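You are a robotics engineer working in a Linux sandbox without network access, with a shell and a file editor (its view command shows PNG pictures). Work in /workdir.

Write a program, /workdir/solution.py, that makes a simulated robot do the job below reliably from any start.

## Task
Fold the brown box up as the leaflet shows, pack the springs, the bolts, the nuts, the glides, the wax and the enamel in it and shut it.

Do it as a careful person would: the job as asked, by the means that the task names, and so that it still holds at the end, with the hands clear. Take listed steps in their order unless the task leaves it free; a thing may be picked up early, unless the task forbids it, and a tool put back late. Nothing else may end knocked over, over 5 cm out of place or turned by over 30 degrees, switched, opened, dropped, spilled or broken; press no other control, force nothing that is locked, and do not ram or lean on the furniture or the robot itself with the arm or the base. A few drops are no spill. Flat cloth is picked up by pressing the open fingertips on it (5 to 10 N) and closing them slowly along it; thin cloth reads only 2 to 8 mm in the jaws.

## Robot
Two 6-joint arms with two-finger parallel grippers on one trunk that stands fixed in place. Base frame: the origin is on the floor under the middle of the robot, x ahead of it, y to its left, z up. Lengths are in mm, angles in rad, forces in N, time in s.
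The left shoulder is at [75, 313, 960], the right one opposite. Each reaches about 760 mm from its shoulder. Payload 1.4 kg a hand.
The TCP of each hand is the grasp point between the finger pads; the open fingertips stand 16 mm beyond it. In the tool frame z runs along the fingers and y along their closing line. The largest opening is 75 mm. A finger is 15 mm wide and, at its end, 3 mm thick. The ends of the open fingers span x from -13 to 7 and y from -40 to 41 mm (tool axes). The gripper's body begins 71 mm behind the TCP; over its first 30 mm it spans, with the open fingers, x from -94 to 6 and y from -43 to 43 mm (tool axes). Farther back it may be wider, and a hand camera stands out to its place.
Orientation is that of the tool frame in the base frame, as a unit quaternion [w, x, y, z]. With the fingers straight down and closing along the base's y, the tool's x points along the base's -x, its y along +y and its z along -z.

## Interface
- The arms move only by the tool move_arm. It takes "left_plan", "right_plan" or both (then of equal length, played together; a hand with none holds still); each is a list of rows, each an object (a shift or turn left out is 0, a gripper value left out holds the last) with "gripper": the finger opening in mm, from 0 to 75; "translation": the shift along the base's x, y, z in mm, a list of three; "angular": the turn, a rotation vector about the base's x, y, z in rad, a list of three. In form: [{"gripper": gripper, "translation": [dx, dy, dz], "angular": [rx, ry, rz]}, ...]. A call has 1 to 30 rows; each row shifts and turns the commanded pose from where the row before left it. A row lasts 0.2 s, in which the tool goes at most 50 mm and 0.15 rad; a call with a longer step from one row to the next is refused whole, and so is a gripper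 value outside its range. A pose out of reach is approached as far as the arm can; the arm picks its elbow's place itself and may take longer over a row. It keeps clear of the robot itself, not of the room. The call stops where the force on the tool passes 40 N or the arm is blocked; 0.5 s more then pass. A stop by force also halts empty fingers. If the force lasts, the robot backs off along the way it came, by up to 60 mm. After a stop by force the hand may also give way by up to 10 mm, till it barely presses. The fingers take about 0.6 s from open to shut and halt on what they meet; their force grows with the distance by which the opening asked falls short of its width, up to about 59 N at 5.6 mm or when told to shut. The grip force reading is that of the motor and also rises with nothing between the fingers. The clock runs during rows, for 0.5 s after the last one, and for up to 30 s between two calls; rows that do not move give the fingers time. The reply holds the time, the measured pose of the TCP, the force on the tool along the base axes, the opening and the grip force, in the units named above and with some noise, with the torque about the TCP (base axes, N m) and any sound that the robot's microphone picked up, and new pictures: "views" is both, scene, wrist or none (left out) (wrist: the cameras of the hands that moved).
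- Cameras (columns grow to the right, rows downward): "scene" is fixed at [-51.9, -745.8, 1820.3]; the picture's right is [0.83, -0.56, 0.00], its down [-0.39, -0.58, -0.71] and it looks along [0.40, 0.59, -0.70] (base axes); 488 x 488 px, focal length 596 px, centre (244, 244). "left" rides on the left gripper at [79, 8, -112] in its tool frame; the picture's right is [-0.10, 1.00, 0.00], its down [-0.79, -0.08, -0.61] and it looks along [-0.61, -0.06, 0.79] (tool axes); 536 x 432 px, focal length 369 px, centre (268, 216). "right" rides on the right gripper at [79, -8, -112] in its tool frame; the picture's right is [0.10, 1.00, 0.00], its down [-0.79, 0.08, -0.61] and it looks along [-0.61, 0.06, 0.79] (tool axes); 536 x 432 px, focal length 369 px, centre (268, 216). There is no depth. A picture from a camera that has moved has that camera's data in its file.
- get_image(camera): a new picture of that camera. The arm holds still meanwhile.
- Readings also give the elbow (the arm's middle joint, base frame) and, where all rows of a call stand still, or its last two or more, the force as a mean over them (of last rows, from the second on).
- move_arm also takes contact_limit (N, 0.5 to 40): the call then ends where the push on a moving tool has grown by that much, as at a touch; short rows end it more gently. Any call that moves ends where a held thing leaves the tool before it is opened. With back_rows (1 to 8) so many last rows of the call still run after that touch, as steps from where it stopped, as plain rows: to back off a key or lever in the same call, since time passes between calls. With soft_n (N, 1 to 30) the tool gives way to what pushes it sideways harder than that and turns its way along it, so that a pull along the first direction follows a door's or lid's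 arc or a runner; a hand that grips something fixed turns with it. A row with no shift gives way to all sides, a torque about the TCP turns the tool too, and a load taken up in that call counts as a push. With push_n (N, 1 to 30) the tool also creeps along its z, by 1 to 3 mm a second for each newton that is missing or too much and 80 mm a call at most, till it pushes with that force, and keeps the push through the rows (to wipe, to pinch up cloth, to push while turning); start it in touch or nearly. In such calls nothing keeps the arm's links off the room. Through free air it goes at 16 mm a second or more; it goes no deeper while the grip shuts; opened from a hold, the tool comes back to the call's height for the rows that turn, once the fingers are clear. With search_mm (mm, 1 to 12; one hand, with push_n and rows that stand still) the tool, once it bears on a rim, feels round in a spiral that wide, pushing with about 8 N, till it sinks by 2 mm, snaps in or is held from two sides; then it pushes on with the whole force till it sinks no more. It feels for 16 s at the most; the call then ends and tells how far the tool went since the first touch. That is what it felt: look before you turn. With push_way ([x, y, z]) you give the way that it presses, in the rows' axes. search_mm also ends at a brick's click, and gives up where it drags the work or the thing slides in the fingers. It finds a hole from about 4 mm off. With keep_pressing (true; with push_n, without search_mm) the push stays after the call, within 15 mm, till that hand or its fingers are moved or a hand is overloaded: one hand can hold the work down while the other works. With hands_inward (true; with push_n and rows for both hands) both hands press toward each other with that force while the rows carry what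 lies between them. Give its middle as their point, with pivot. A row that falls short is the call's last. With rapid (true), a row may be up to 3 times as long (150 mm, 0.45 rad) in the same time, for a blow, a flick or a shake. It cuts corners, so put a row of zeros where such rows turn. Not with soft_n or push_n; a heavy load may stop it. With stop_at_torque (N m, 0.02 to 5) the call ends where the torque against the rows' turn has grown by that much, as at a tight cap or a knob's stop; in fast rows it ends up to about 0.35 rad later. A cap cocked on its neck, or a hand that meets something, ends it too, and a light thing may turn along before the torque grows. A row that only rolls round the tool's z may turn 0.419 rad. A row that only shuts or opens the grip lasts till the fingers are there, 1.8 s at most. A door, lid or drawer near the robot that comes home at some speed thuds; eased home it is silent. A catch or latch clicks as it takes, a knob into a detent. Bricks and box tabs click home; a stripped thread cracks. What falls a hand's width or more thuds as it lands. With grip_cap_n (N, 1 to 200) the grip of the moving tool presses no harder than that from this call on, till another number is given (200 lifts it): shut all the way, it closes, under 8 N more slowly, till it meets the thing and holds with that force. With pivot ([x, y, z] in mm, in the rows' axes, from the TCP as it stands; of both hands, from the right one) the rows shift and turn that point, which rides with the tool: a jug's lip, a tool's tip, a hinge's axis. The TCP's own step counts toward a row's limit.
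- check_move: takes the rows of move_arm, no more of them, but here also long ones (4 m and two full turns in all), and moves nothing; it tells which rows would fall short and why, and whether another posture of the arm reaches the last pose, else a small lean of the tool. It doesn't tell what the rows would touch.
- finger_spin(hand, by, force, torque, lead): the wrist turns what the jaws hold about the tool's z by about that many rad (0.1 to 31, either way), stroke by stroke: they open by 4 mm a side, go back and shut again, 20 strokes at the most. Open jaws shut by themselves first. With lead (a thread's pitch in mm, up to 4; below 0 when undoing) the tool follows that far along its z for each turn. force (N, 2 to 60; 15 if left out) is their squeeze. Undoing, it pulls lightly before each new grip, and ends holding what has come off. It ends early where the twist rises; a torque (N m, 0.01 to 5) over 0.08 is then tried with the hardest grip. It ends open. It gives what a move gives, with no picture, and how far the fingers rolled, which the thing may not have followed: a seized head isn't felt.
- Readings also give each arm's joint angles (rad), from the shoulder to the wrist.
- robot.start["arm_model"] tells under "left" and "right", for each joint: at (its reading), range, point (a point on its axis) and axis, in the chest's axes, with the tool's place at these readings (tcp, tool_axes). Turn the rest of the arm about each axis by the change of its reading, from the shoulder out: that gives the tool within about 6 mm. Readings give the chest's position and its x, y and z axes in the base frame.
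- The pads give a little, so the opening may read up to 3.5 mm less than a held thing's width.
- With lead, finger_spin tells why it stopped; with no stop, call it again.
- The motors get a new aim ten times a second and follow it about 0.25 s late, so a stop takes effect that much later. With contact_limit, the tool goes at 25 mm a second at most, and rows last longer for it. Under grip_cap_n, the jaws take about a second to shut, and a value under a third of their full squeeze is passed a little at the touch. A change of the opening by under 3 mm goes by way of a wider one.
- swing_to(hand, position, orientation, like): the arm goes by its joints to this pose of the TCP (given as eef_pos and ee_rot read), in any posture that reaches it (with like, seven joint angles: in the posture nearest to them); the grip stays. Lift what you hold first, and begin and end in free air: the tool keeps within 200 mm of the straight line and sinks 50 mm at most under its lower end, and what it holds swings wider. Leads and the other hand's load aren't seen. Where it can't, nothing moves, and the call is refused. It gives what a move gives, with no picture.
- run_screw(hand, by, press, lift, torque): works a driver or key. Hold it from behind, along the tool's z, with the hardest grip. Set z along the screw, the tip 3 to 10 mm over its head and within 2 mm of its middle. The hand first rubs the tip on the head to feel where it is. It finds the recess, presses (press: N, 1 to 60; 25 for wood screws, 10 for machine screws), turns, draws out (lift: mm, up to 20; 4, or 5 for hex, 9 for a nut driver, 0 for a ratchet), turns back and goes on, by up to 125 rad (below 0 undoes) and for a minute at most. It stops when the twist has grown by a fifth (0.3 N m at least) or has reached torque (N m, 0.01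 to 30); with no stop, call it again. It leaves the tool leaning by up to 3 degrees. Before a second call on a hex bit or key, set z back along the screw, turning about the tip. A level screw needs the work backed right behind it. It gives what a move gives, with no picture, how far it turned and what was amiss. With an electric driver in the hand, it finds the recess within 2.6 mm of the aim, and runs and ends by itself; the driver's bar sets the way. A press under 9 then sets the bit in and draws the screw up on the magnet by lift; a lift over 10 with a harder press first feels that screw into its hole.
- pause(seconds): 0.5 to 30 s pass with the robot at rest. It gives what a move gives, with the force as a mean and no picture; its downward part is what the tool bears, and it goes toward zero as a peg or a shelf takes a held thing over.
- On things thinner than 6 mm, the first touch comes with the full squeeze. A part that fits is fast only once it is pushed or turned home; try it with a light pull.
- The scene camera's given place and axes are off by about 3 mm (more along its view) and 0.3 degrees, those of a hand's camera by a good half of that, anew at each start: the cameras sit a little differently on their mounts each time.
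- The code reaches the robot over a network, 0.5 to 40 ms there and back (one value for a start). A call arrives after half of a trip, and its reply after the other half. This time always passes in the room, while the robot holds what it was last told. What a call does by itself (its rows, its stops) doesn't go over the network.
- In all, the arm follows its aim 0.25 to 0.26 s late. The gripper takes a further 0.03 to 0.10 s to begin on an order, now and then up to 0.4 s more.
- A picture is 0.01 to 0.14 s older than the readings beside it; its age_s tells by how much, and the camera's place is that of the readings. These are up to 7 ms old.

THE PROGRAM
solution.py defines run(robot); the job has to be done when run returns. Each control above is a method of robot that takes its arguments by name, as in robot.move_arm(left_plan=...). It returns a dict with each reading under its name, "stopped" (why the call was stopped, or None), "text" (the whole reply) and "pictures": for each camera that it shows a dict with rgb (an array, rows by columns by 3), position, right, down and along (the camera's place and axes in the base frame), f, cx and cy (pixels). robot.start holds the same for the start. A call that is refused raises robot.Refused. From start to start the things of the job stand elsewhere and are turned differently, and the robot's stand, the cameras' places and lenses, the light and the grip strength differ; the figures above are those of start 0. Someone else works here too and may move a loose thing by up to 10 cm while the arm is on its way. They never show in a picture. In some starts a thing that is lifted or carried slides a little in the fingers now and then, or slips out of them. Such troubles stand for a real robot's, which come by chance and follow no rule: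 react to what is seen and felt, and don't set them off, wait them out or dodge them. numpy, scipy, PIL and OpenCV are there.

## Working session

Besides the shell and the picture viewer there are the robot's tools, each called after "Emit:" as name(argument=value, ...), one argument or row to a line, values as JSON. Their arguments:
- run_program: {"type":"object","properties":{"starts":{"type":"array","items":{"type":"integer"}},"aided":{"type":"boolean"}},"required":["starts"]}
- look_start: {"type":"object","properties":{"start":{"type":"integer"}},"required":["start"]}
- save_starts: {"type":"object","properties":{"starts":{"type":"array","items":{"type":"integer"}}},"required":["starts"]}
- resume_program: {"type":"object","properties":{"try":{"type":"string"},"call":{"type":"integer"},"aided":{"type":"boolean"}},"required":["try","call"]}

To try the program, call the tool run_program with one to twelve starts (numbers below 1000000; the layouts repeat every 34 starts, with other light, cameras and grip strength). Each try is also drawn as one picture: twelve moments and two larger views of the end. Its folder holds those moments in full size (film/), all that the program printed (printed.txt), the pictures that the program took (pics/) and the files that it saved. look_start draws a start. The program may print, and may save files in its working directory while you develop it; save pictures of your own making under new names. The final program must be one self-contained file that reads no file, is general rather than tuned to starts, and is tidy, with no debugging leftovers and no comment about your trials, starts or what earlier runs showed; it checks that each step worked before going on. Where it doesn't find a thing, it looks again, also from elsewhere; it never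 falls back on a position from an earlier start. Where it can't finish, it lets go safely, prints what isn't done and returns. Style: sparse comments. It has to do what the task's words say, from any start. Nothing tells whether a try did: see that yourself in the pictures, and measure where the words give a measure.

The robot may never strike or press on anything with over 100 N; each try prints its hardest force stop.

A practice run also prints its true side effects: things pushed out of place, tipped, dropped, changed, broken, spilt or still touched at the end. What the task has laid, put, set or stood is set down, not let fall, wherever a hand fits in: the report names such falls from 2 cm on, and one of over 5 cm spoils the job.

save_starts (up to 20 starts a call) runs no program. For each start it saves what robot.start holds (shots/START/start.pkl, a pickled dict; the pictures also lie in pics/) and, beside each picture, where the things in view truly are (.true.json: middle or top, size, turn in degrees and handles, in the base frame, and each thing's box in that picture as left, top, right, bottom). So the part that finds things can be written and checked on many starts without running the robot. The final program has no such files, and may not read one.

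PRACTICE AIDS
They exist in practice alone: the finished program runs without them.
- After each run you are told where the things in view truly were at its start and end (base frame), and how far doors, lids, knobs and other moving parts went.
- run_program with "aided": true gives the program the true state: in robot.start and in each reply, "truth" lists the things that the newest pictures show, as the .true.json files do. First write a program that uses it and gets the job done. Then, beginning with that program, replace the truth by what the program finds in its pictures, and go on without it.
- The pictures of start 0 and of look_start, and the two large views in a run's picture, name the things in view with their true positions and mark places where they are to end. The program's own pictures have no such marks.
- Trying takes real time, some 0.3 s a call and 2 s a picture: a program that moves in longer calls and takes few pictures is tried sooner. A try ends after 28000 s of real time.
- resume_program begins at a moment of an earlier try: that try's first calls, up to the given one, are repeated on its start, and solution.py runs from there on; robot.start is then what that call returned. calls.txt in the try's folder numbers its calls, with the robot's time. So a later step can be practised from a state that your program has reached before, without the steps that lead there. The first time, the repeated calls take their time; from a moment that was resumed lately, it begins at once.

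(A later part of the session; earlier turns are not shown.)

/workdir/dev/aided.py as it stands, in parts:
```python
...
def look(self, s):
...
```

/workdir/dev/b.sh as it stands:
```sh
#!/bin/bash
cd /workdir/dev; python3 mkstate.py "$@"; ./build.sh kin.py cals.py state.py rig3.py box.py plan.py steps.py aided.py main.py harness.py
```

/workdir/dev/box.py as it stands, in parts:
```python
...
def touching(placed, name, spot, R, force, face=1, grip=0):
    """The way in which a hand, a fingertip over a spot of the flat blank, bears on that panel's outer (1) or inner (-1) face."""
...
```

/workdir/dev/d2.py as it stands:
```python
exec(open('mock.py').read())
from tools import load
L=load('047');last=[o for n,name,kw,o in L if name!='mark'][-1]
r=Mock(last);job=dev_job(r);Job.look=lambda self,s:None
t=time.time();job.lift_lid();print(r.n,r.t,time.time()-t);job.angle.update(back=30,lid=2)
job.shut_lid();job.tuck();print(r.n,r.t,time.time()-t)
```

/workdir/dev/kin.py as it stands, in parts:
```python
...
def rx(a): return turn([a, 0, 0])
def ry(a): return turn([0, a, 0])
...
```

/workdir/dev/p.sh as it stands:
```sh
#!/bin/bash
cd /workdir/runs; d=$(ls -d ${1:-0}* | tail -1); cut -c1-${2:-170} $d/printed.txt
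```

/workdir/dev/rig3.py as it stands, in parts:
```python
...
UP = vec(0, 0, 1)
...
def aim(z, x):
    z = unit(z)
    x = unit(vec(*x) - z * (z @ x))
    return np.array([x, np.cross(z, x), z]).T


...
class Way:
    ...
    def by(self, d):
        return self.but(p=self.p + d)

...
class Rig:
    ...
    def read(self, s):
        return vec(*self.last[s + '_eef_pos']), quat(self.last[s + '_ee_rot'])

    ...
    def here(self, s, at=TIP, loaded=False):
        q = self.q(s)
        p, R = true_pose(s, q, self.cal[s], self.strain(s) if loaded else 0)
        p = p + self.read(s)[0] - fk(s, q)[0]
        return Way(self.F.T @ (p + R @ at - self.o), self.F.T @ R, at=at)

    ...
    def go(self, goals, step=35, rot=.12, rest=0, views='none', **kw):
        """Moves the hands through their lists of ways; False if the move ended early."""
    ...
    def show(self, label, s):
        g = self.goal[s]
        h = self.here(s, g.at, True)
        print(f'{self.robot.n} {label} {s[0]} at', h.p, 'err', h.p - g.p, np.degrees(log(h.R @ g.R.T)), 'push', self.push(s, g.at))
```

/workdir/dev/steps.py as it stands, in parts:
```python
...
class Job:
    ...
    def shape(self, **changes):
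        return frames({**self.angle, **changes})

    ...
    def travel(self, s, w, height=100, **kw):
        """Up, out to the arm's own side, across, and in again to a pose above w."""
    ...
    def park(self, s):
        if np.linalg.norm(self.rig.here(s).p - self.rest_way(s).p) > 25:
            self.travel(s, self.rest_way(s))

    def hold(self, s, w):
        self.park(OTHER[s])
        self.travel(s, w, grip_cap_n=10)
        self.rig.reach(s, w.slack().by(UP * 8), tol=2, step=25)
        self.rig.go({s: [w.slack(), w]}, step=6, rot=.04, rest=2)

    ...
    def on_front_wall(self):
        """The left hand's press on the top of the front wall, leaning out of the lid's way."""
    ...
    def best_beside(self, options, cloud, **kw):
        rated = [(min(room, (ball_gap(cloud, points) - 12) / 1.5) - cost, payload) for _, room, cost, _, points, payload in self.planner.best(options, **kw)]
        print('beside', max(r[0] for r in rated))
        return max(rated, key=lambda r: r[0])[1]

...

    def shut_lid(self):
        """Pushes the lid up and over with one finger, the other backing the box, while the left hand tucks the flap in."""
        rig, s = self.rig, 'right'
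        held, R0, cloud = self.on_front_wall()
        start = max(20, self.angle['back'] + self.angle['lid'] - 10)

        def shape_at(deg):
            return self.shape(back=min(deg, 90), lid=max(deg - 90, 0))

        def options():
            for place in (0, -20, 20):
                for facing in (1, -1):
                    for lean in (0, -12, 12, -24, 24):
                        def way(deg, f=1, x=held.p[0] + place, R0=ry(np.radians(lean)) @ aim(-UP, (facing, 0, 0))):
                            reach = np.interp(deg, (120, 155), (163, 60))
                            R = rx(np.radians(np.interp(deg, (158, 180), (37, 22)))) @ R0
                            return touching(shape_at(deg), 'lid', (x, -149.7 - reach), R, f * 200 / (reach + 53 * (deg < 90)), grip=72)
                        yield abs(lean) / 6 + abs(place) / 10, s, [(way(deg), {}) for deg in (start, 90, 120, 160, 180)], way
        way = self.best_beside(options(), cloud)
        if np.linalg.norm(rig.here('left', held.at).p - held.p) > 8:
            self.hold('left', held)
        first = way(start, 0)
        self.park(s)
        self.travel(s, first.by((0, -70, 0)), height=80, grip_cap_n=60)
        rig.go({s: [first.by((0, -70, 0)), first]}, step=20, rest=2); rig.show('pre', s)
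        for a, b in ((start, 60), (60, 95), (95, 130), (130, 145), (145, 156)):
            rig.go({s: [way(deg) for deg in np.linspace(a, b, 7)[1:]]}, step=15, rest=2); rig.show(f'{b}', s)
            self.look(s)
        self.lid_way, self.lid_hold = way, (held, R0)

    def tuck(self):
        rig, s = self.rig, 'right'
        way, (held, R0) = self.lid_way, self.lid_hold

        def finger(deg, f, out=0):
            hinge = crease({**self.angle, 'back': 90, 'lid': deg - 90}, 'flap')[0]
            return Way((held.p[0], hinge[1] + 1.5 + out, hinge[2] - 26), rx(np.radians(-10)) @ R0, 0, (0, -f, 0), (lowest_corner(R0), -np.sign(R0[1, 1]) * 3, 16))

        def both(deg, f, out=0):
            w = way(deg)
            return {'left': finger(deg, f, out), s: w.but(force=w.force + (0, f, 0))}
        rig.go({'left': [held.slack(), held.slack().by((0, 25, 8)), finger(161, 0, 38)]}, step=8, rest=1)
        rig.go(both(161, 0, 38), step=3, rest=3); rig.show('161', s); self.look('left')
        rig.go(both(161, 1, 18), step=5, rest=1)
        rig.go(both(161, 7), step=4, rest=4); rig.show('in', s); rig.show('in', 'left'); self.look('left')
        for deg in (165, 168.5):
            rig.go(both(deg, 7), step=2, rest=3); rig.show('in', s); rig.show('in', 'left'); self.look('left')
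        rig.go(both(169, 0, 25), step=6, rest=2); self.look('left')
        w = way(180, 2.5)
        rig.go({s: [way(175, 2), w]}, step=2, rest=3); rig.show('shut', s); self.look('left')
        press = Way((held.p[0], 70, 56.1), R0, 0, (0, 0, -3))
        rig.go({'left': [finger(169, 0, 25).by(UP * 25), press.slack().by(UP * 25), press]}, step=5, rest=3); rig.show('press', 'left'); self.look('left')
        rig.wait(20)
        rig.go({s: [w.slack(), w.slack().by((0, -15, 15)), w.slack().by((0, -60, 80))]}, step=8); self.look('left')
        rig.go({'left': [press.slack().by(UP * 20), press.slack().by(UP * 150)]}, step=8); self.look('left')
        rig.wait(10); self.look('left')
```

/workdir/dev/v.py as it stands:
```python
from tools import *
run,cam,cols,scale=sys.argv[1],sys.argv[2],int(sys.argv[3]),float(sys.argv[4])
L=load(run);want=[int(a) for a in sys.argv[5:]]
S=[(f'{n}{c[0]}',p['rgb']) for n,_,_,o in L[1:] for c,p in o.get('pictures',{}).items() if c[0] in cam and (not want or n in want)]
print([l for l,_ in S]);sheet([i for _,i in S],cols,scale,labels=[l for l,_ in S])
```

```bash
cd /workdir/dev; ./p.sh 050 220 | tail -80; ls ../runs/050_start1 ../runs/050_start1/pics | head -80; ls ../shots
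```

```text
422 look [414.0, 59.0, 753.0] -180.0 0 {'top': 86.6, 'flap': 74.0, 'near': 91.2, 'near wing': 1.0, 'far back ear': 87.2, 'far wing': 96.3}
raise near wing right room 6.1 place 30 z [ -5.8  11.9 -55.4] x [0.  1.  0.2] hold [ -17.  -225.     2.9] [  0.6 -41.7 -38.9] [-1.   0.1 -0.1]
429 look [414.0, 59.0, 752.0] -180.0 0 {}
433 pre r at [-145.8 -222.7   10.9] err [3.6 2.3 1.4] [ 0.2 -0.4  0. ] push [-0.1  0.1 -0.6]
435 push r at [-138.5 -225.9    4.5] err [ 3.9 -0.9  1. ] [-0.3 -0.  -0.2] push [ 8.7  3.1 -9.6]
436 11 r at [-139.2 -225.7   11.6] err [ 2.1 -0.7 -0.1] [-0.3 -0.2  0. ] push [ 7.9  0.7 -0.5]
437 22 r at [-136.9 -226.4   18.7] err [ 1.8 -1.4 -0.8] [-0.6 -0.3  0. ] push [7.8 0.6 0.2]
438 32 r at [-132.8 -226.2   25.7] err [ 1.9 -1.2 -1.1] [-0.4 -0.2 -0. ] push [ 7.6  0.7 -0.4]
441 look [414.0, 60.0, 753.0] -179.0 0 {'near wing': 14.5}
over near wing right room 7.5 place 0 z [  0.   0. -57.] x [0. 1. 0.] hold [  28.  -255.     2.9] [  1.5 -41.7 -38.9] [-0.6  0.5 -0.6]
451 look [414.0, 60.0, 753.0] -180.0 0 {}
455 pre r at [-152.  -255.    12.1] err [-1.7 -0.  -0.2] [ 0.1 -0.2  0.3] push [-0.2 -0.6  2.3]
457 28 now 42 extra [0. 0. 0.] r at [-133.7 -253.9   20.6] err [ 4.3  1.1 -0.5] [-0.2 -0.8 -0. ] push [ 4.3 -1.   5.1]
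458 55 now 63 extra [-0.6 -0.2  0. ] r at [-119.6 -254.    37.3] err [ 4.6  1.  -0.4] [ 0.  -0.3  0.1] push [ 4.1 -0.8  2.6]
459 76 now 77 extra [-1.3 -0.3  0. ] r at [-109.4 -254.5   43.5] err [-0.2  0.5 -1.7] [0.2 0.2 0.2] push [ 3.3 -1.7  4.6]
460 90 now 85 extra [-1.3 -0.4  0. ] r at [-102.9 -254.3   45.2] err [-4.1  0.7 -1.6] [-0.3  1.3  0.4] push [ 3.6 -1.3  4.4]
461 98 now 100 extra [-0.7 -0.5  0. ] r at [ -90.2 -253.9   46.9] err [1.7 1.1 0.4] [-0.1  0.5  0.1] push [ 3.4 -0.2 -1.1]
462 113 now 111 extra [-1.  -0.7  0. ] r at [ -86.  -254.    33.5] err [-1.2  1.   0. ] [-0.2  1.1  0.3] push [ 3.  -0.5 -1.8]
463 124 now 112 extra [-0.8 -0.8  0. ] r at [ -88.  -255.5   27.3] err [-7.8 -0.5 -1.3] [-0.3  2.   0.6] push [ 3.3 -1.  -0.1]
464 125 now 118 extra [ 0.4 -0.7  0. ] r at [ -85.  -255.5   27.3] err [-5.1 -0.5 -0.9] [-0.6  1.6  0.5] push [ 4.2 -0.6 -0.8]
465 131 now 129 extra [ 1.2 -0.7  1.3] r at [ -79.4 -255.4   25.2] err [-1.3 -0.4 -0.3] [-0.6  0.9  0.4] push [ 4.3 -0.2 -0.6]
466 142 now 143 extra [ 1.4 -0.6  1.8] r at [ -73.1 -255.3   21.1] err [ 0.7 -0.3  0. ] [-0.7  0.5  0.3] push [ 3.7  0.  -0.6]
468 156 now 157 extra [ 1.3 -0.5  1.8] r at [ -68.8 -255.2   14.8] err [ 1.  -0.2 -0.3] [-0.5  0.1  0.2] push [ 2.7 -0.3  0. ]
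470 156 now 158 extra [ 1.1 -0.5  2.3] r at [ -67.4 -254.9   15. ] err [ 2.4  0.1 -0.2] [-0.5  0.2  0.2] push [ 2.6 -0.2  0.1]
472 156 now 157 extra [ 0.8 -0.5  2.6] r at [ -67.  -254.7   15.6] err [2.9 0.3 0.5] [-0.5  0.1  0.2] push [ 2.2  0.  -1. ]
474 156 now 157 extra [ 0.3 -0.6  1.9] r at [ -67.5 -254.5   15.3] err [2.3 0.5 0.2] [-0.4 -0.1  0.3] push [ 1.7 -0.3 -0.5]
474 dwelt 157.4 r at [ -67.5 -254.5   15.3] err [2.3 0.5 0.2] [-0.4 -0.1  0.3] push [ 1.7 -0.3 -0.5]
475 look [415.0, 60.0, 752.0] -179.0 0 {'near wing': 154.6}
477 look [415.0, 60.0, 753.0] -179.0 0 {'near wing': 92.6}
== checkpoint redo 479
front hold 15 [ 0.  92.5 56.6] [  0.  -24.1 -51.7] [-1.  0.  0.]
beside 15.0
486 look [415.0, 60.0, 752.0] -179.0 0 {'front': 90.5, 'top': 89.5, 'inner': 89.7}
489 pre r at [ -96.  -261.5   30.3] err [-0.4  0.5 -1.9] [-0.1  0.1  0.2] push [-0.   0.7  2.9]
grip 2.3
491 lift r at [ -95.2 -225.4  110.7] err [ 0.4 -1.  -0.4] [-0.8 -0.  -0.4] push [0.1 0.5 0.1]
492 look [415.0, 59.0, 756.0] -179.0 2 {'top': 90.3, 'inner': 88.9, 'lid': 7.4}
493 lift r at [ -95.8 -157.1  161.7] err [ 0.  -4.7  1.5] [-1.9  0.3 -0.6] push [ 0.1  1.1 -1.7]
494 look [415.0, 58.0, 756.0] -179.0 2 {}
499 look [414.0, 57.0, 752.0] -179.0 0 {'lid': -2.3}
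== checkpoint lift 499
front hold 15 [ 0.  92.5 56.6] [  0.  -24.1 -51.7] [-1.  0.  0.]
beside 15.0
502 pre r at [  30.3 -332.6   68.1] err [ -3.7 -14.9 -12.4] [-6.  -0.4  1.8] push [1.9 6.5 3.3]
503 60 r at [  25.  -212.6  203.1] err [ 1.   2.7 -1. ] [-0.   0.2  0.1] push [ 0.1 -2.2  2.7]
504 look [415.0, 59.0, 752.0] -178.0 0 {'lid': 28.9}
505 95 r at [  6.  -80.1 218.9] err [ 0.   3.6 -0.2] [0.4 0.1 0.2] push [ 0.2 -1.7  1.7]
506 look [415.0, 59.0, 752.0] -178.0 0 {'back': 62.3, 'lid': 41.4}
507 130 r at [  6.1  -5.6 160.7] err [0.1 4.4 0.6] [0.3 0.1 0.4] push [ 0.9 -1.3  0.8]
508 look [415.0, 58.0, 752.0] -178.0 0 {'back': 87.8, 'lid': 44.0, 'far back ear': 89.5}
509 145 r at [  6.6 -15.8 116.8] err [0.6 8.4 9.7] [ 2.3  0.8 -0.1] push [ 0.5 -0.5 -3.1]
510 look [415.0, 58.0, 752.0] -178.0 0 {'back': 90.4, 'lid': 61.2}
511 156 r at [  5.2 -20.2 119.6] err [-0.8 22.2 39.2] [9.6 2.3 0.4] push [  0.4  -0.4 -13. ]
512 look [415.0, 58.0, 752.0] -178.0 0 {'back': 89.2, 'lid': 69.4, 'flap': 83.4}
514 161 r at [  6.8 -15.9 112.5] err [ 0.8 24.4 36.9] [9.5 1.6 0.9] push [  0.8  -1.7 -12.2]
515 look [415.0, 58.0, 752.0] -178.0 0 {'front': 89.5, 'back': 90.5, 'lid': 86.0, 'flap': 42.1}
517 in r at [  6.4 -13.5 112.4] err [ 0.4 26.8 36.9] [9.  1.6 0.7] push [ 1.3  3.1 -9. ]
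517 in l at [ 2.1 50.3 94.3] err [  2.1 -27.4   6.2] [-6.6 -0.   0.5] push [0.5 0.1 0.9]
518 look [415.0, 58.0, 752.0] -178.0 0 {}
519 in r at [  7.  -10.8 110.4] err [ 1.  28.3 38.8] [9.4 1.8 0.6] push [  1.4   4.4 -10.4]
519 in l at [ 6.1 53.8 80.9] err [  6.1 -27.6   4.9] [-7.  -0.5  0.3] push [0.1 0.4 1.1]
520 look [415.0, 58.0, 752.0] -178.0 0 {}
521 in r at [  7.5  -7.5 108.6] err [ 1.5 30.6 40.6] [9.8 1.8 0.4] push [  1.5   4.6 -11.2]
521 in l at [ 6.9 55.3 70.9] err [  6.9 -28.7   5.8] [-7.  -0.8  0.3] push [0.  0.5 1. ]
522 look [415.0, 58.0, 752.0] -178.0 0 {}
524 look [415.0, 58.0, 752.0] -178.0 0 {'lid': 86.7, 'flap': 33.9}
525 shut r at [ 7.9 -5.3 94.7] err [ 1.9 31.3 38.6] [ 9.5  1.9 -0.4] push [  1.3  -0.6 -19.4]
526 look [415.0, 58.0, 752.0] -178.0 0 {}
527 press l at [-1.2 68.3 56.9] err [-1.2 -1.7  0.8] [-0.4  0.2 -0.2] push [ 0.2  0.4 -3.7]
528 look [415.0, 58.0, 752.0] -178.0 0 {'back': 87.6, 'lid': 92.0, 'flap': -14.1}
531 look [415.0, 58.0, 752.0] -178.0 0 {'flap': -31.9}
533 look [415.0, 57.0, 752.0] -178.0 0 {'back': 83.2, 'lid': 62.6, 'flap': -6.3}
535 look [415.0, 57.0, 752.0] -178.0 0 {}
== checkpoint shut 535
../runs/050_start1:
calls.txt
film
film.png
log.pkl
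pics
printed.txt
solution.py

../runs/050_start1/pics:
476_right.json
476_right.png
476_scene.json
476_scene.png
483_right.json
483_right.png
483_scene.json
483_scene.png
495_right.json
495_right.png
495_scene.json
495_scene.png
505_right.json
505_right.png
505_scene.json
505_scene.png
529_right.json
529_right.png
529_scene.json
529_scene.png
531_right.json
531_right.png
531_scene.json
531_scene.png
540_right.json
540_right.png
540_scene.json
540_scene.png
546_right.json
546_right.png
546_scene.json
546_scene.png
548_right.json
548_right.png
548_scene.json
548_scene.png
553_right.json
553_right.png
553_scene.json
553_scene.png
558_right.json
558_right.png
558_scene.json
558_scene.png
560_right.json
560_right.png
560_scene.json
560_scene.png
562_right.json
562_right.png
562_scene.json
562_scene.png
564_right.json
564_right.png
564_scene.json
564_scene.png
566_right.json
566_right.png
566_scene.json
566_scene.png
569_left.json
569_left.png
569_scene.json
569_scene.png
572_left.json
572_left.png
572_scene.json
572_scene.png
574_left.json
574_left.png
0
1
10
11
12
13
14
15
16
17
18
19
2
3
4
5
6
7
8
9
```

View /workdir/start0/pics/000_scene.png

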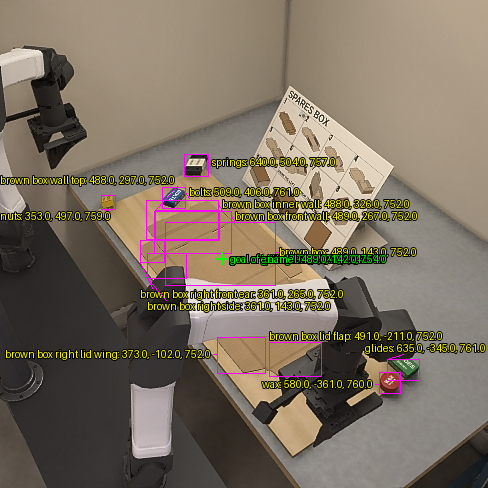

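View /workdir/runs/050_start1/film.png

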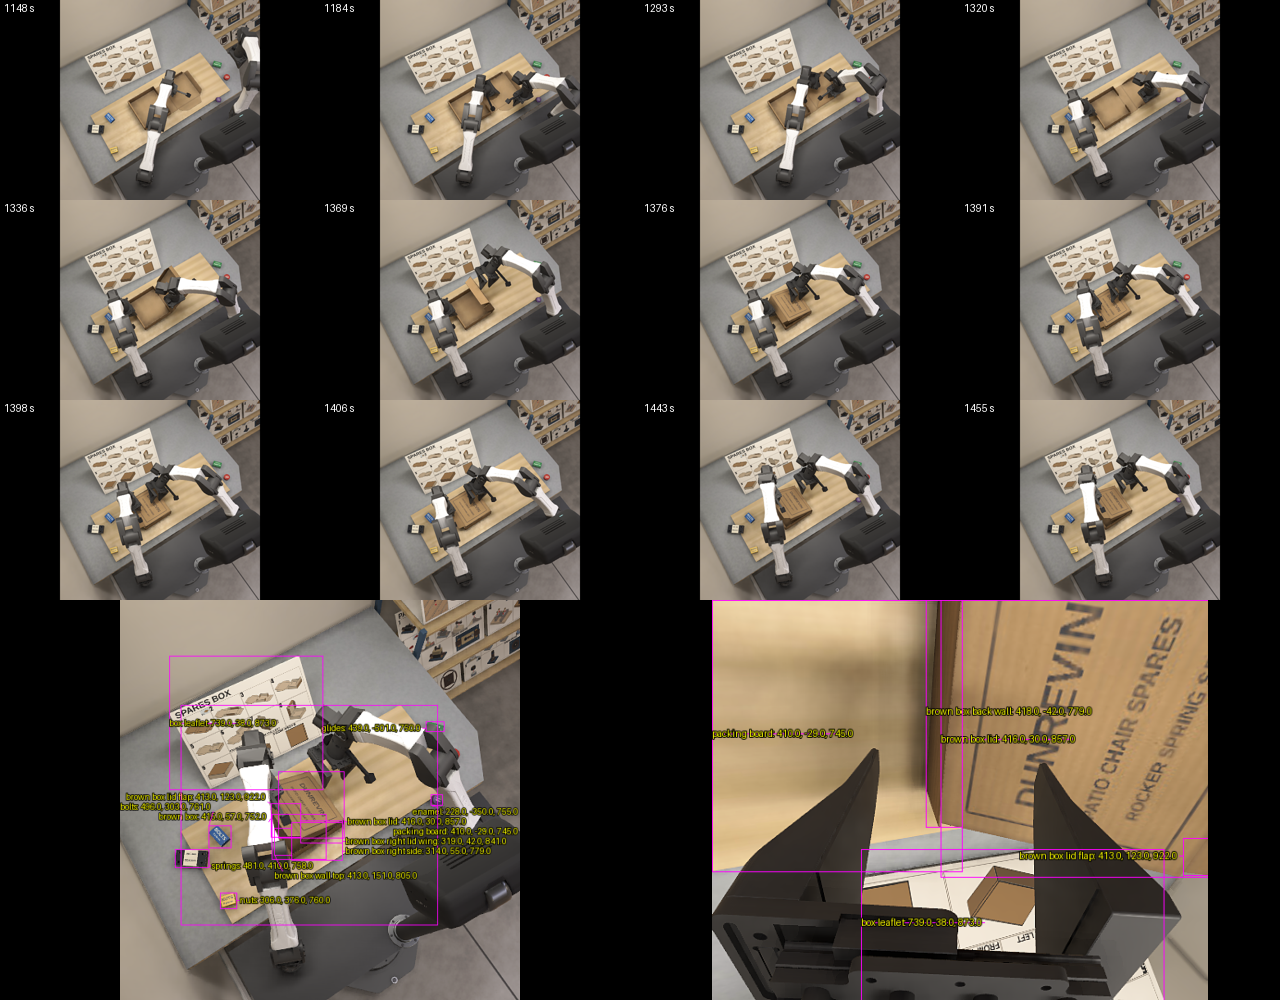

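```bash
cd /workdir; ls pics | head -100; cat shots/1/*/*.true.json 2>/dev/null | head -c 6000; ls shots/1 shots/1/*
```

```text
m.png
s0.png
{"time_s": 0.0, "things": [{"name": "brown box", "centre": [410.0, 52.0, 752.0], "size": [203.0, 193.0, 3.0], "yaw": -180.0, "tilt": 0, "foot_top_z": [751.0, 754.0], "box": [129, 101, 319, 264]}, {"name": "springs", "centre": [481.0, 409.0, 758.0], "size": [100.0, 49.0, 16.0], "yaw": 53.0, "tilt": 10, "foot_top_z": [740.0, 776.0], "box": [488, 190, 536, 251]}, {"name": "brown box inside", "top": [410.0, 50.0, 754.0], "size": [176.0, 156.0], "yaw": -180.0}, {"name": "bolts", "centre": [496.0, 303.0, 761.0], "size": [60.0, 36.0, 20.0], "yaw": -168.0, "tilt": 0, "foot_top_z": [751.0, 771.0], "box": [439, 214, 460, 234]}, {"name": "nuts", "centre": [306.0, 376.0, 760.0], "size": [42.0, 32.0, 19.0], "yaw": -105.0, "tilt": 0, "foot_top_z": [751.0, 770.0], "box": [522, 68, 536, 98]}, {"name": "glides", "centre": [439.0, -501.0, 750.0], "size": [56.0, 36.0, 20.0], "yaw": 39.0, "tilt": 0, "foot_top_z": [740.0, 760.0]}, {"name": "wax", "centre": [327.0, -497.0, 749.0], "size": [40.0, 40.0, 19.0], "yaw": 58.0, "tilt": 0, "foot_top_z": [740.0, 759.0]}, {"name": "enamel", "centre": [229.0, -350.0, 756.0], "size": [34.0, 34.0, 19.0], "yaw": 42.0, "tilt": 29, "foot_top_z": [736.0, 776.0]}, {"name": "brown box right side", "centre": [282.0, 52.0, 752.0], "moves": "turns", "axis": [0.0, 1.0, 0.0], "pivot": [308.0, 52.0, 752.0], "now": 0.0, "shut_open": [90.0, 0.0], "box": [116, 45, 317, 118]}, {"name": "brown box right front ear", "centre": [282.0, 174.0, 752.0], "handles": [[286.0, 197.0, 752.0]], "moves": "turns", "axis": [1.0, 0.0, 0.0], "pivot": [281.0, 145.0, 752.0], "now": -0.0, "shut_open": [90.0, 0.0], "box": [316, 43, 380, 99]}, {"name":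 "brown box right back ear", "centre": [282.0, -71.0, 752.0], "handles": [[286.0, -93.0, 752.0]], "moves": "turns", "axis": [-1.0, 0.0, 0.0], "pivot": [281.0, -41.0, 752.0], "now": 0.0, "shut_open": [90.0, 0.0], "box": [58, 65, 131, 119]}, {"name": "brown box front wall", "centre": [410.0, 175.0, 752.0], "moves": "turns", "axis": [1.0, 0.0, 0.0], "pivot": [410.0, 148.0, 752.0], "now": -0.0, "shut_open": [90.0, 0.0], "box": [319, 95, 374, 255]}, {"name": "brown box lid flap", "centre": [410.0, -303.0, 752.0], "handles": [[410.0, -318.0, 752.0]], "moves": "turns", "axis": [-1.0, 0.0, 0.0], "pivot": [410.0, -281.0, 752.0], "now": 0.0, "shut_open": [90.0, 0.0]}, {"name": "brown box wall top", "centre": [410.0, 205.0, 752.0], "moves": "turns", "axis": [1.0, 0.0, 0.0], "pivot": [410.0, 201.0, 752.0], "now": 0.0, "shut_open": [90.0, 0.0], "box": [360, 99, 379, 250]}, {"name": "brown box inner wall", "centre": [410.0, 234.0, 752.0], "handles": [[410.0, 253.0, 752.0]], "moves": "turns", "axis": [1.0, 0.0, 0.0], "pivot": [410.0, 208.0, 752.0], "now": 0.0, "shut_open": [90.0, 0.0], "box": [365, 98, 430, 250]}, {"name": "packing board", "centre": [410.0, -30.0, 745.0], "size": [860.0, 340.0, 11.0], "yaw": -90.0, "tilt": 0, "foot_top_z": [740.0, 751.0], "box": [0, 4, 536, 312]}]}{"time_s": 0.0, "things": [{"name": "brown box", "centre": [410.0, 52.0, 752.0], "size": [203.0, 193.0, 3.0], "yaw": -180.0, "tilt": 0, "foot_top_z": [751.0, 754.0]}, {"name": "springs", "centre": [481.0, 409.0, 758.0], "size": [100.0, 49.0, 16.0], "yaw": 53.0, "tilt": 10, "foot_top_z": [740.0, 776.0]}, {"name": "brown box inside", "top": [410.0, 50.0, 754.0], "size": [176.0, 156.0], "yaw": -180.0}, {"name": "bolts", "centre": [496.0, 303.0, 761.0], "size": [60.0, 36.0, 20.0], "yaw": -168.0, "tilt": 0, "foot_top_z":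 [751.0, 771.0]}, {"name": "nuts", "centre": [306.0, 376.0, 760.0], "size": [42.0, 32.0, 19.0], "yaw": -105.0, "tilt": 0, "foot_top_z": [751.0, 770.0]}, {"name": "glides", "centre": [439.0, -501.0, 750.0], "size": [56.0, 36.0, 20.0], "yaw": 39.0, "tilt": 0, "foot_top_z": [740.0, 760.0], "box": [200, 189, 256, 244]}, {"name": "wax", "centre": [327.0, -497.0, 749.0], "size": [40.0, 40.0, 19.0], "yaw": 58.0, "tilt": 0, "foot_top_z": [740.0, 759.0], "box": [213, 104, 256, 150]}, {"name": "enamel", "centre": [229.0, -350.0, 756.0], "size": [34.0, 34.0, 19.0], "yaw": 42.0, "tilt": 29, "foot_top_z": [736.0, 776.0], "box": [399, 5, 450, 57]}, {"name": "brown box right side", "centre": [282.0, 52.0, 752.0], "moves": "turns", "axis": [0.0, 1.0, 0.0], "pivot": [308.0, 52.0, 752.0], "now": 0.0, "shut_open": [90.0, 0.0]}, {"name": "brown box right front ear", "centre": [282.0, 174.0, 752.0], "handles": [[286.0, 197.0, 752.0]], "moves": "turns", "axis": [1.0, 0.0, 0.0], "pivot": [281.0, 145.0, 752.0], "now": -0.0, "shut_open": [90.0, 0.0]}, {"name": "brown box right back ear", "centre": [282.0, -71.0, 752.0], "handles": [[286.0, -93.0, 752.0]], "moves": "turns", "axis": [-1.0, 0.0, 0.0], "pivot": [281.0, -41.0, 752.0], "now": 0.0, "shut_open": [90.0, 0.0]}, {"name": "brown box front wall", "centre": [410.0, 175.0, 752.0], "moves": "turns", "axis": [1.0, 0.0, 0.0], "pivot": [410.0, 148.0, 752.0], "now": -0.0, "shut_open": [90.0, 0.0]}, {"name": "brown box lid flap", "centre": [410.0, -303.0, 752.0], "handles": [[410.0, -318.0, 752.0]], "moves": "turns", "axis": [-1.0, 0.0, 0.0], "pivot": [410.0, -281.0, 752.0], "now": 0.0, "shut_open": [90.0, 0.0], "box": [387, 137, 460, 238]}, {"name": "brown box wall top", "centre": [410.0, 205.0, 752.0], "moves": "turns", "axis": [1.0, 0.0, 0.0], "pivot":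 [410.0, 201.0, 752.0], "now": 0.0, "shut_open": [90.0, 0.0]}, {"name": "brown box inner wall", "centre": [410.0, 234.0, 752.0], "handles": [[410.0, 253.0, 752.0]], "moves": "turns", "axis": [1.0, 0.0, 0.0], "pivot": [410.0, 208.0, 752.0], "now": 0.0, "shut_open": [90.0, 0.0]}, {"name": "packing board", "centre": [410.0, -30.0, 745.0], "size": [860.0, 340.0, 11.0], "yaw": -90.0, "tilt": 0, "foot_top_z": [740.0, 751.0], "box": [257, 29, 536, 315]}]}{"time_s": 0.0, "things": [{"name": "brown box", "centre": [410.0, 52.0, 752.0], "size": [203.0, 193.0, 3.0], "yaw": -180.0, "tilt": 0, "foot_top_z": [751.0, 754.0], "box": [171, 238, 274, 308]}, {"name": "springs", "centre": [481.0, 409.0, 758.0], "size": [100.0, 49.0, 16.0]shots/1/start.pkl

shots/1:
pics
start.pkl

shots/1/pics:
000_left.json
000_left.png
000_left.true.json
000_right.json
000_right.png
000_right.true.json
000_scene.json
000_scene.png
000_scene.true.json
```

```bash
cd /workdir/dev; python3 - <<'E'
s=open('steps.py').read()
a=s.index("    def shut_lid(self):"); b=s.index("    def tuck(self):")
new='''    def shut_lid(self):
        """Pushes the lid up and over with one finger, the other backing the box, while the left hand tucks the flap in."""
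        rig, s = self.rig, 'right'
        held, R0, cloud = self.on_front_wall()
        start = 8

        def shape_at(deg):
            return self.shape(back=min(deg, 90), lid=max(deg - 90, 0))

        def options():
            for place in (0, -20, 20):
                for facing in (1, -1):
                    for lean in (0, -12, 12, -24, 24):
                        def way(deg, f=1, x=held.p[0] + place, R0=ry(np.radians(lean)) @ aim(-UP, (facing, 0, 0))):
                            reach = np.interp(deg, (45, 110), (165, 60))
                            R = rx(np.radians(np.interp(deg, (15, 50, 158, 180), (48, 37, 37, 22)))) @ R0
                            grip = 8 * round(np.interp(deg, (50, 110), (0, 9)))
                            return touching(shape_at(deg), 'lid', (x, -149.7 - reach), R, f * 200 / (reach + 53 * (deg < 90)), grip=grip)
                        yield abs(lean) / 6 + abs(place) / 10, s, [(way(deg), {}) for deg in (start, 60, 90, 120, 160, 180)], way
        way = self.best_beside(options(), cloud)
        if np.linalg.norm(rig.here('left', held.at).p - held.p) > 8:
            self.hold('left', held)
        first = way(start, 0)
        self.park(s)
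        self.travel(s, first.by((0, -70, 0)), height=80, grip_cap_n=60)
        rig.go({s: [first.by((0, -70, 0)), first]}, step=20, rest=2); rig.show('pre', s)
        for a, b in ((start, 50), (50, 110), (110, 140), (140, 156)):
            rig.go({s: [way(deg) for deg in np.linspace(a, b, 10)[1:]]}, step=15, rest=2); rig.show(f'{b}', s)
            self.look(s)
        self.lid_way, self.lid_hold = way, (held, R0)

'''
open('steps.py','w').write(s[:a]+new+s[b:])
E
./b.sh 047 flap_over; python3 d2.py
```

```text
resume /workdir/runs/047_start1 418
front hold 15 [ 0.  92.5 56.6] [  0.  -24.1 -51.7] [-1.  0.  0.]
beside 15.0
11 pre r at [ -93.8 -263.3   32.5] err [ 0.7 -1.3  0.4] [-0.6 -0.3  0.2] push [-0.3  0.3 -0.8]
grip 0.0
13 lift r at [ -99.  -224.3  112.2] err [-4.5  0.1  1.2] [ 0.3 -0.  -0.8] push [ 0.1 -0.8 -2.1]
14 lift r at [ -99.9 -153.6  158.3] err [-5.4 -1.1 -1.9] [-0.2  0.5 -0.8] push [0.5 0.3 2.6]
18 42.1 0.8331952095031738
front hold 15 [ 0.  92.5 56.6] [  0.  -24.1 -51.7] [-1.  0.  0.]
beside 15.0
26 pre r at [  30.5 -328.4   33.3] err [-1.5  1.1  0.5] [-0.2  0.3 -0.7] push [-0.9 -0.8  1.1]
27 50 r at [  33.2 -247.8  184.1] err [1.2 1.4 3.2] [-0.2 -0.5 -0.6] push [-0.7  0.6  0.8]
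28 110 r at [  4.8 -72.6 110.5] err [-1.2  4.  -3.4] [-0.   0.3 -0.6] push [-0.2 -2.6  3.1]
29 140 r at [  7.8 -48.7  89.8] err [ 1.8  0.6 -6.4] [-1.5 -0.4 -0.8] push [-0.4 -2.   2.5]
30 156 r at [  6.4 -45.1  70.3] err [  0.4  -2.7 -10.1] [-2.4 -0.2 -1. ] push [-0.3 -2.2  2.9]
32 161 r at [  4.2 -45.   65.1] err [ -1.8  -4.7 -10.5] [-3.   0.6 -1. ] push [ 0.4 -1.2  2.6]
34 in r at [  6.5 -24.9  81.8] err [ 0.5 15.4  6.2] [ 2.9 -0.4  0. ] push [ 0.1 -1.8  1.3]
34 in l at [ 0.7 48.5 88.9] err [  0.7 -29.3   0.8] [-8.   1.   1.6] push [0.6 3.1 4.7]
35 in r at [  5.9 -25.5  74.7] err [-0.1 13.5  3.1] [ 2.  -0.1 -0.4] push [ 0.4 -1.2  2.5]
35 in l at [ 3.6 53.8 74. ] err [  3.6 -27.6  -1.9] [-8.2  0.   0.8] push [-0.   3.4  5.9]
36 in r at [  6.3 -23.9  71.2] err [ 0.3 14.2  3.2] [ 2.2 -0.1 -0.4] push [ 0.3 -1.2  2.5]
36 in l at [ 3.6 56.4 63.3] err [  3.6 -27.6  -1.8] [-8.3  0.   0.8] push [-0.   3.4  5.9]
38 shut r at [  2.5 -54.7  35.4] err [ -3.5 -18.1 -20.7] [-6.6  0.2 -1. ] push [ 0.4 -0.6  3.1]
39 press l at [-0.8 72.1 43.9] err [ -0.8   2.1 -12.2] [-0.1  0.1  1.1] push [ 0.4  1.2 12. ]
43 137.60000000000002 1.9138481616973877
```

Emit:
resume_program(
  try="047_start1",
  call=418,
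  aided=true,
)

```text
start 1: the program ran to its end; ended at 1446 s after 106 calls; force stops 0; side effects: none; picture: runs/051_start1/film.png
truly, at the start (base frame, mm): brown box middle [410.0, 52.0, 752.0], turned -180.0 degrees; springs middle [481.0, 409.0, 758.0], turned 53.0 degrees; brown box inside top [410.0, 50.0, 754.0], turned -180.0 degrees; bolts middle [496.0, 303.0, 761.0], turned -168.0 degrees; nuts middle [306.0, 376.0, 760.0], turned -105.0 degrees; glides middle [439.0, -501.0, 750.0], turned 39.0 degrees; wax middle [327.0, -497.0, 749.0], turned 58.0 degrees; enamel middle [229.0, -350.0, 756.0], turned 42.0 degrees; brown box right side middle [282.0, 52.0, 752.0], turned to 0.0 degrees (shut 90.0, open 0.0); brown box right front ear middle [282.0, 174.0, 752.0], turned to -0.0 degrees (shut 90.0, open 0.0); brown box right back ear middle [282.0, -71.0, 752.0], turned to 0.0 degrees (shut 90.0, open 0.0); brown box front wall middle [410.0, 175.0, 752.0], turned to -0.0 degrees (shut 90.0, open 0.0); brown box lid flap middle [410.0, -303.0, 752.0], turned to 0.0 degrees (shut 90.0, open 0.0); brown box wall top middle [410.0, 205.0, 752.0], turned to 0.0 degrees (shut 90.0, open 0.0); brown box inner wall middle [410.0, 234.0, 752.0], turned to 0.0 degrees (shut 90.0, open 0.0); packing board middle [410.0, -30.0, 745.0], turned -90.0 degrees
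truly, at the end (base frame, mm): springs middle [481.0, 411.0, 758.0], turned 53.0 degrees; brown box inside top [415.0, 59.0, 754.0], turned -179.0 degrees; bolts middle [496.0, 303.0, 761.0], turned -168.0 degrees; nuts middle [306.0, 376.0, 760.0], turned -105.0 degrees; glides middle [439.0, -501.0, 750.0], turned 39.0 degrees; enamel middle [228.0, -350.0, 755.0], turned 42.0 degrees; brown box back wall middle [416.0, -37.0, 779.0], turned to 87.8 degrees (shut 90.0, open 0.0); packing board middle [410.0, -29.0, 745.0], turned -90.0 degrees; brown box lid middle [415.0, 53.0, 802.0], turned to 94.3 degrees (shut 90.0, open 0.0); brown box wall top middle [414.0, 154.0, 806.0], turned to 86.8 degrees (shut 90.0, open 0.0); brown box left lid wing middle [510.0, 57.0, 781.0], turned to 95.2 degrees (shut 90.0, open 0.0); brown box inner wall middle [414.0, 150.0, 780.0], turned to 92.4 degrees (shut 90.0, open 0.0); brown box front wall middle [413.0, 157.0, 779.0], turned to 89.5 degrees (shut 90.0, open 0.0); brown box lid flap middle [414.0, 145.0, 777.0], turned to 85.5 degrees (shut 90.0, open 0.0); brown box left side middle [516.0, 62.0, 779.0], turned to 89.6 degrees (shut 90.0, open 0.0); brown box right side middle [314.0, 59.0, 779.0], turned to 91.2 degrees (shut 90.0, open 0.0)
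truly, parts that move: brown box right side turns from 90 (shut) to 0 (open) degrees: 0 at the start, 0 to 91.2 on the way, 91.2 at the end; brown box right front ear turns from 90 (shut) to 0 (open) degrees: -0 at the start, -0 to 90.4 on the way, 90.4 at the end; brown box right back ear turns from 90 (shut) to 0 (open) degrees: 0 at the start, 0 to 90.1 on the way, 90.1 at the end; brown box front wall turns from 90 (shut) to 0 (open) degrees: -0 at the start, -0 to 90.5 on the way, 89.5 at the end; brown box lid flap turns from 90 (shut) to 0 (open) degrees: 0 at the start, 0 to 108.5 on the way, 85.5 at the end; brown box wall top turns from 90 (shut) to 0 (open) degrees: 0 at the start, 0 to 86.9 on the way, 86.8 at the end; brown box inner wall turns from 90 (shut) to 0 (open) degrees: 0 at the start, 0 to 92.5 on the way, 92.4 at the end; brown box lid turns from 90 (shut) to 0 (open) degrees: 0.1 at the start, -2.6 to 94.3 on the way, 94.3 at the end
rr [-1.6 -8.5  0.8] [-2.4  0.2 -0.3] push [-0.2  2.   0.6]
485 look [414.0, 59.0, 757.0] -179.0 3 {'near wing': 91.1}
490 look [413.0, 58.0, 752.0] -179.0 0 {'lid': -2.6}
== checkpoint lift 490
front hold 15 [ 0.  92.5 56.6] [  0.  -24.1 -51.7] [-1.  0.  0.]
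beside 15.0
493 pre r at [  31.1 -328.2   30.2] err [-0.9  1.4 -2.5] [-0.2  0.4  0.3] push [ 0.2 -2.1  2.2]
494 50 r at [  33.  -247.8  182.4] err [1.  1.4 1.4] [ 0.7 -0.3  0.2] push [-0.   0.4 -0.1]
495 look [413.0, 57.0, 752.0] -179.0 0 {'back': 43.4, 'lid': 7.9}
496 110 r at [  4.7 -71.8 115.7] err [-1.3  4.8  1.8] [1.2 0.4 0.2] push [ 0.4 -0.  -0.2]
497 look [413.0, 57.0, 752.0] -179.0 0 {'back': 90.5, 'lid': 21.1, 'near back ear': 90.1, 'far back ear': 90.0}
498 140 r at [  5.5 -45.3  97.7] err [-0.5  4.   1.5] [ 0.5 -0.   0.1] push [ 0.3 -0.8 -0.9]
499 look [413.0, 57.0, 752.0] -179.0 0 {'lid': 50.2}
500 156 r at [  5.7 -39.7  84. ] err [-0.3  2.7  3.6] [ 0.6 -0.1  0.3] push [ 0.3  0.8 -3.1]
501 look [413.0, 57.0, 752.0] -179.0 0 {'lid': 63.1, 'flap': 74.5}
503 161 r at [  5.8 -37.6  75.5] err [-0.2  2.8 -0. ] [ 0.2 -0.1 -0.1] push [ 0.2 -1.4 -1.2]
504 look [413.0, 57.0, 752.0] -179.0 0 {'front': 89.5, 'lid': 72.3}
506 in r at [  5.8 -35.6  75.4] err [-0.2  4.7 -0.1] [-0.   0.1  0.1] push [0.5 4.2 0.2]
506 in l at [-3.3 76.3 90. ] err [-3.3 -1.4  1.9] [-0.9  0.4 -0.3] push [ 0.3 -6.8 -2. ]
507 look [413.0, 59.0, 752.0] -179.0 0 {'back': 88.3, 'lid': 74.4, 'flap': 108.5}
508 in r at [  7.3 -34.8  73. ] err [1.3 4.3 1.4] [-0.1 -0.3  0.2] push [ 0.8  5.8 -0.8]
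508 in l at [-4.5 77.4 76.4] err [-4.5 -4.1  0.5] [-1.8  0.5  0.1] push [ 0.2 -5.2 -0. ]
509 look [414.0, 60.0, 752.0] -179.0 0 {'back': 86.5, 'lid': 80.1, 'flap': 105.6}
510 in r at [  5.5 -34.5  68.3] err [-0.5  3.6  0.3] [-0.1  0.2  0.1] push [ 0.7  5.4 -0.7]
510 in l at [-4.5 78.7 67.1] err [-4.5 -5.4  2. ] [-1.9  0.7  0.1] push [ 0.4 -5.4 -1.1]
511 look [414.0, 60.0, 752.0] -179.0 0 {'lid': 83.1, 'flap': 102.4}
513 look [415.0, 61.0, 752.0] -179.0 0 {'lid': 84.9, 'flap': 91.6}
514 shut r at [  6.3 -36.2  56.2] err [0.3 0.4 0.1] [-0.1  0.  -0.1] push [ 0.2 -0.1 -8. ]
515 look [415.0, 61.0, 752.0] -179.0 0 {'back': 87.8, 'lid': 94.0, 'flap': 85.8, 'far wing': 95.3}
516 press l at [-1.9 73.1 53.3] err [-1.9  3.1 -2.8] [-0.   0.1 -0.1] push [0.  0.2 0.3]
517 look [415.0, 61.0, 752.0] -179.0 0 {}
520 look [415.0, 60.0, 752.0] -179.0 0 {}
522 look [415.0, 60.0, 752.0] -179.0 0 {}
524 look [415.0, 60.0, 752.0] -179.0 0 {}
== checkpoint shut 524
```

View /workdir/runs/051_start1/film.png

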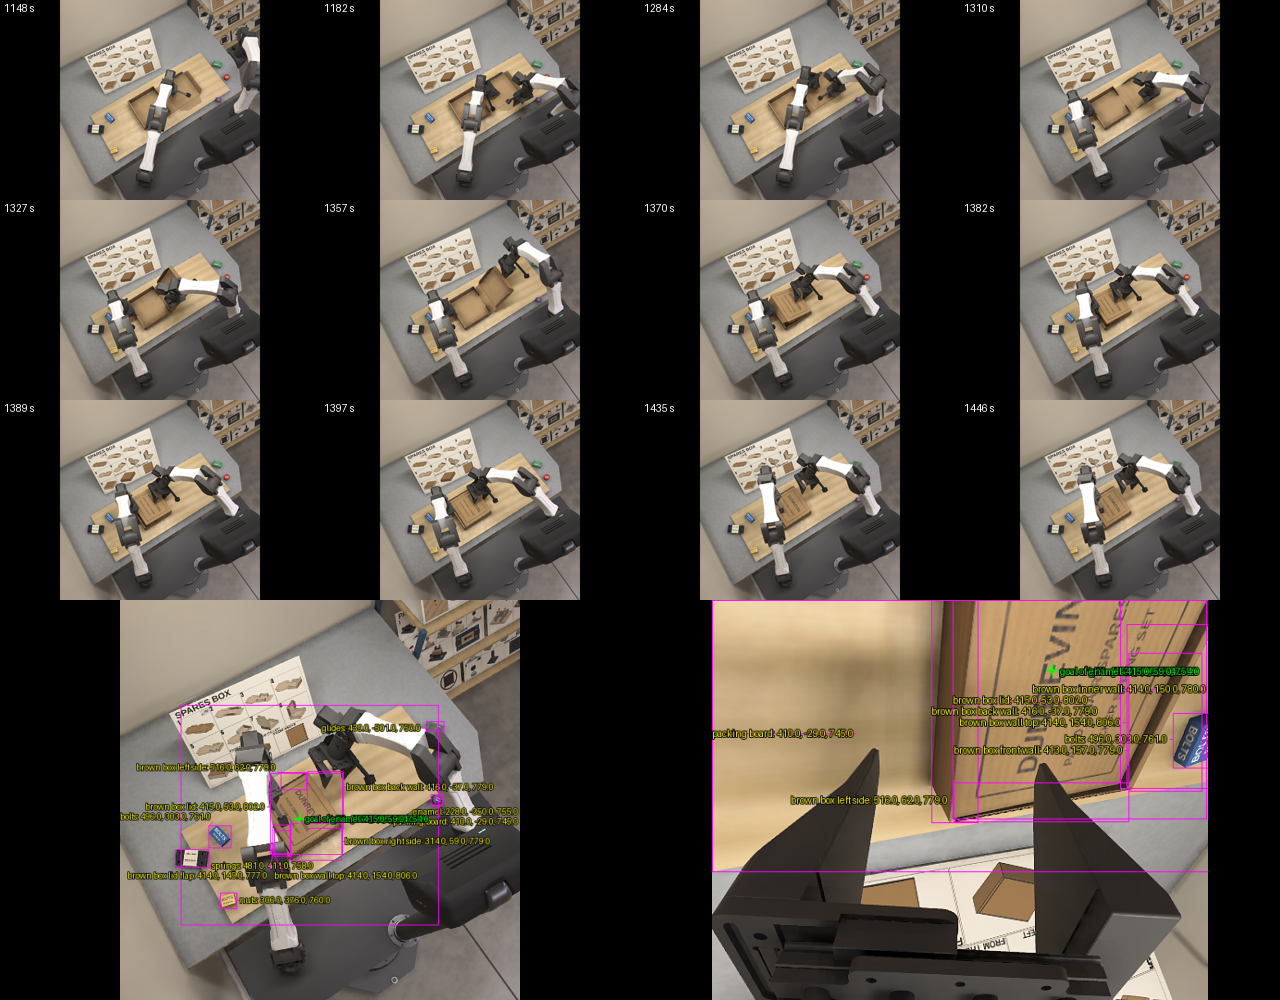

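```bash
cd /workdir/dev; ./p.sh 051 200 | head -42 | tail -22; python3 v.py 051 l 4 .6
```

```text
456 132 now 125 extra [ 1.  -1.8 -0.3] r at [ -82.1 -256.4   25.7] err [-4.2 -1.4  0.5] [-0.7  1.5  0.4] push [ 4.6 -0.5 -5.7]
457 138 now 138 extra [ 1.6 -1.5 -1.1] r at [ -75.6 -256.5   22.5] err [-0.  -1.5 -0.6] [-0.7  0.6  0.3] push [ 4.3 -0.9 -3.3]
458 151 now 152 extra [ 1.6 -1.3 -0.3] r at [ -71.  -256.7   17. ] err [-0.  -1.7 -0.3] [-0.8  0.5  0.1] push [ 3.4 -0.5 -3.4]
460 156 now 156 extra [ 1.6 -1.1  0.2] r at [ -69.4 -256.6   15.2] err [ 0.4 -1.6  0.1] [-0.8  0.4  0.2] push [ 3.2 -0.1 -3.8]
462 156 now 156 extra [ 1.5 -0.8  0. ] r at [ -69.3 -256.7   15.4] err [ 0.5 -1.7  0.3] [-0.7  0.3  0.1] push [ 3.1  0.2 -4.4]
464 156 now 157 extra [ 1.5 -0.6 -0.4] r at [ -69.  -256.7   15.1] err [ 0.8 -1.7 -0. ] [-0.7  0.2  0.1] push [ 3.   0.3 -4.1]
466 156 now 158 extra [ 1.3 -0.3 -0.4] r at [ -67.6 -256.    15.1] err [ 2.2 -1.   0. ] [-0.7  0.1  0.3] push [ 2.8  0.5 -3.5]
466 dwelt 157.7 r at [ -67.6 -256.    15.1] err [ 2.2 -1.   0. ] [-0.7  0.1  0.3] push [ 2.8  0.5 -3.5]
467 look [415.0, 61.0, 752.0] -179.0 0 {'near wing': 153.9}
469 look [415.0, 60.0, 753.0] -179.0 0 {'near wing': 92.2}
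== checkpoint redo 471
front hold 15 [ 0.  92.5 56.6] [  0.  -24.1 -51.7] [-1.  0.  0.]
beside 15.0
477 look [415.0, 60.0, 752.0] -179.0 0 {'front': 90.5, 'inner': 92.5, 'far front ear': 90.9}
480 pre r at [ -97.6 -260.9   30.4] err [-1.8  1.1 -1.8] [ 0.1 -0.   0.5] push [-0.2  0.2  2.3]
grip 2.8
482 lift r at [ -96.5 -228.1  110.7] err [-0.7 -3.7 -0.4] [-1.3  0.2 -0.3] push [0.  1.2 1.3]
483 look [414.0, 59.0, 758.0] -179.0 3 {'lid': 8.2}
484 lift r at [ -97.6 -161.   161. ] err [-1.6 -8.5  0.8] [-2.4  0.2 -0.3] push [-0.2  2.   0.6]
485 look [414.0, 59.0, 757.0] -179.0 3 {'near wing': 91.1}
490 look [413.0, 58.0, 752.0] -179.0 0 {'lid': -2.6}
== checkpoint lift 490
['504l', '507l', '509l', '511l', '513l', '515l', '517l', '520l', '522l', '524l']
```

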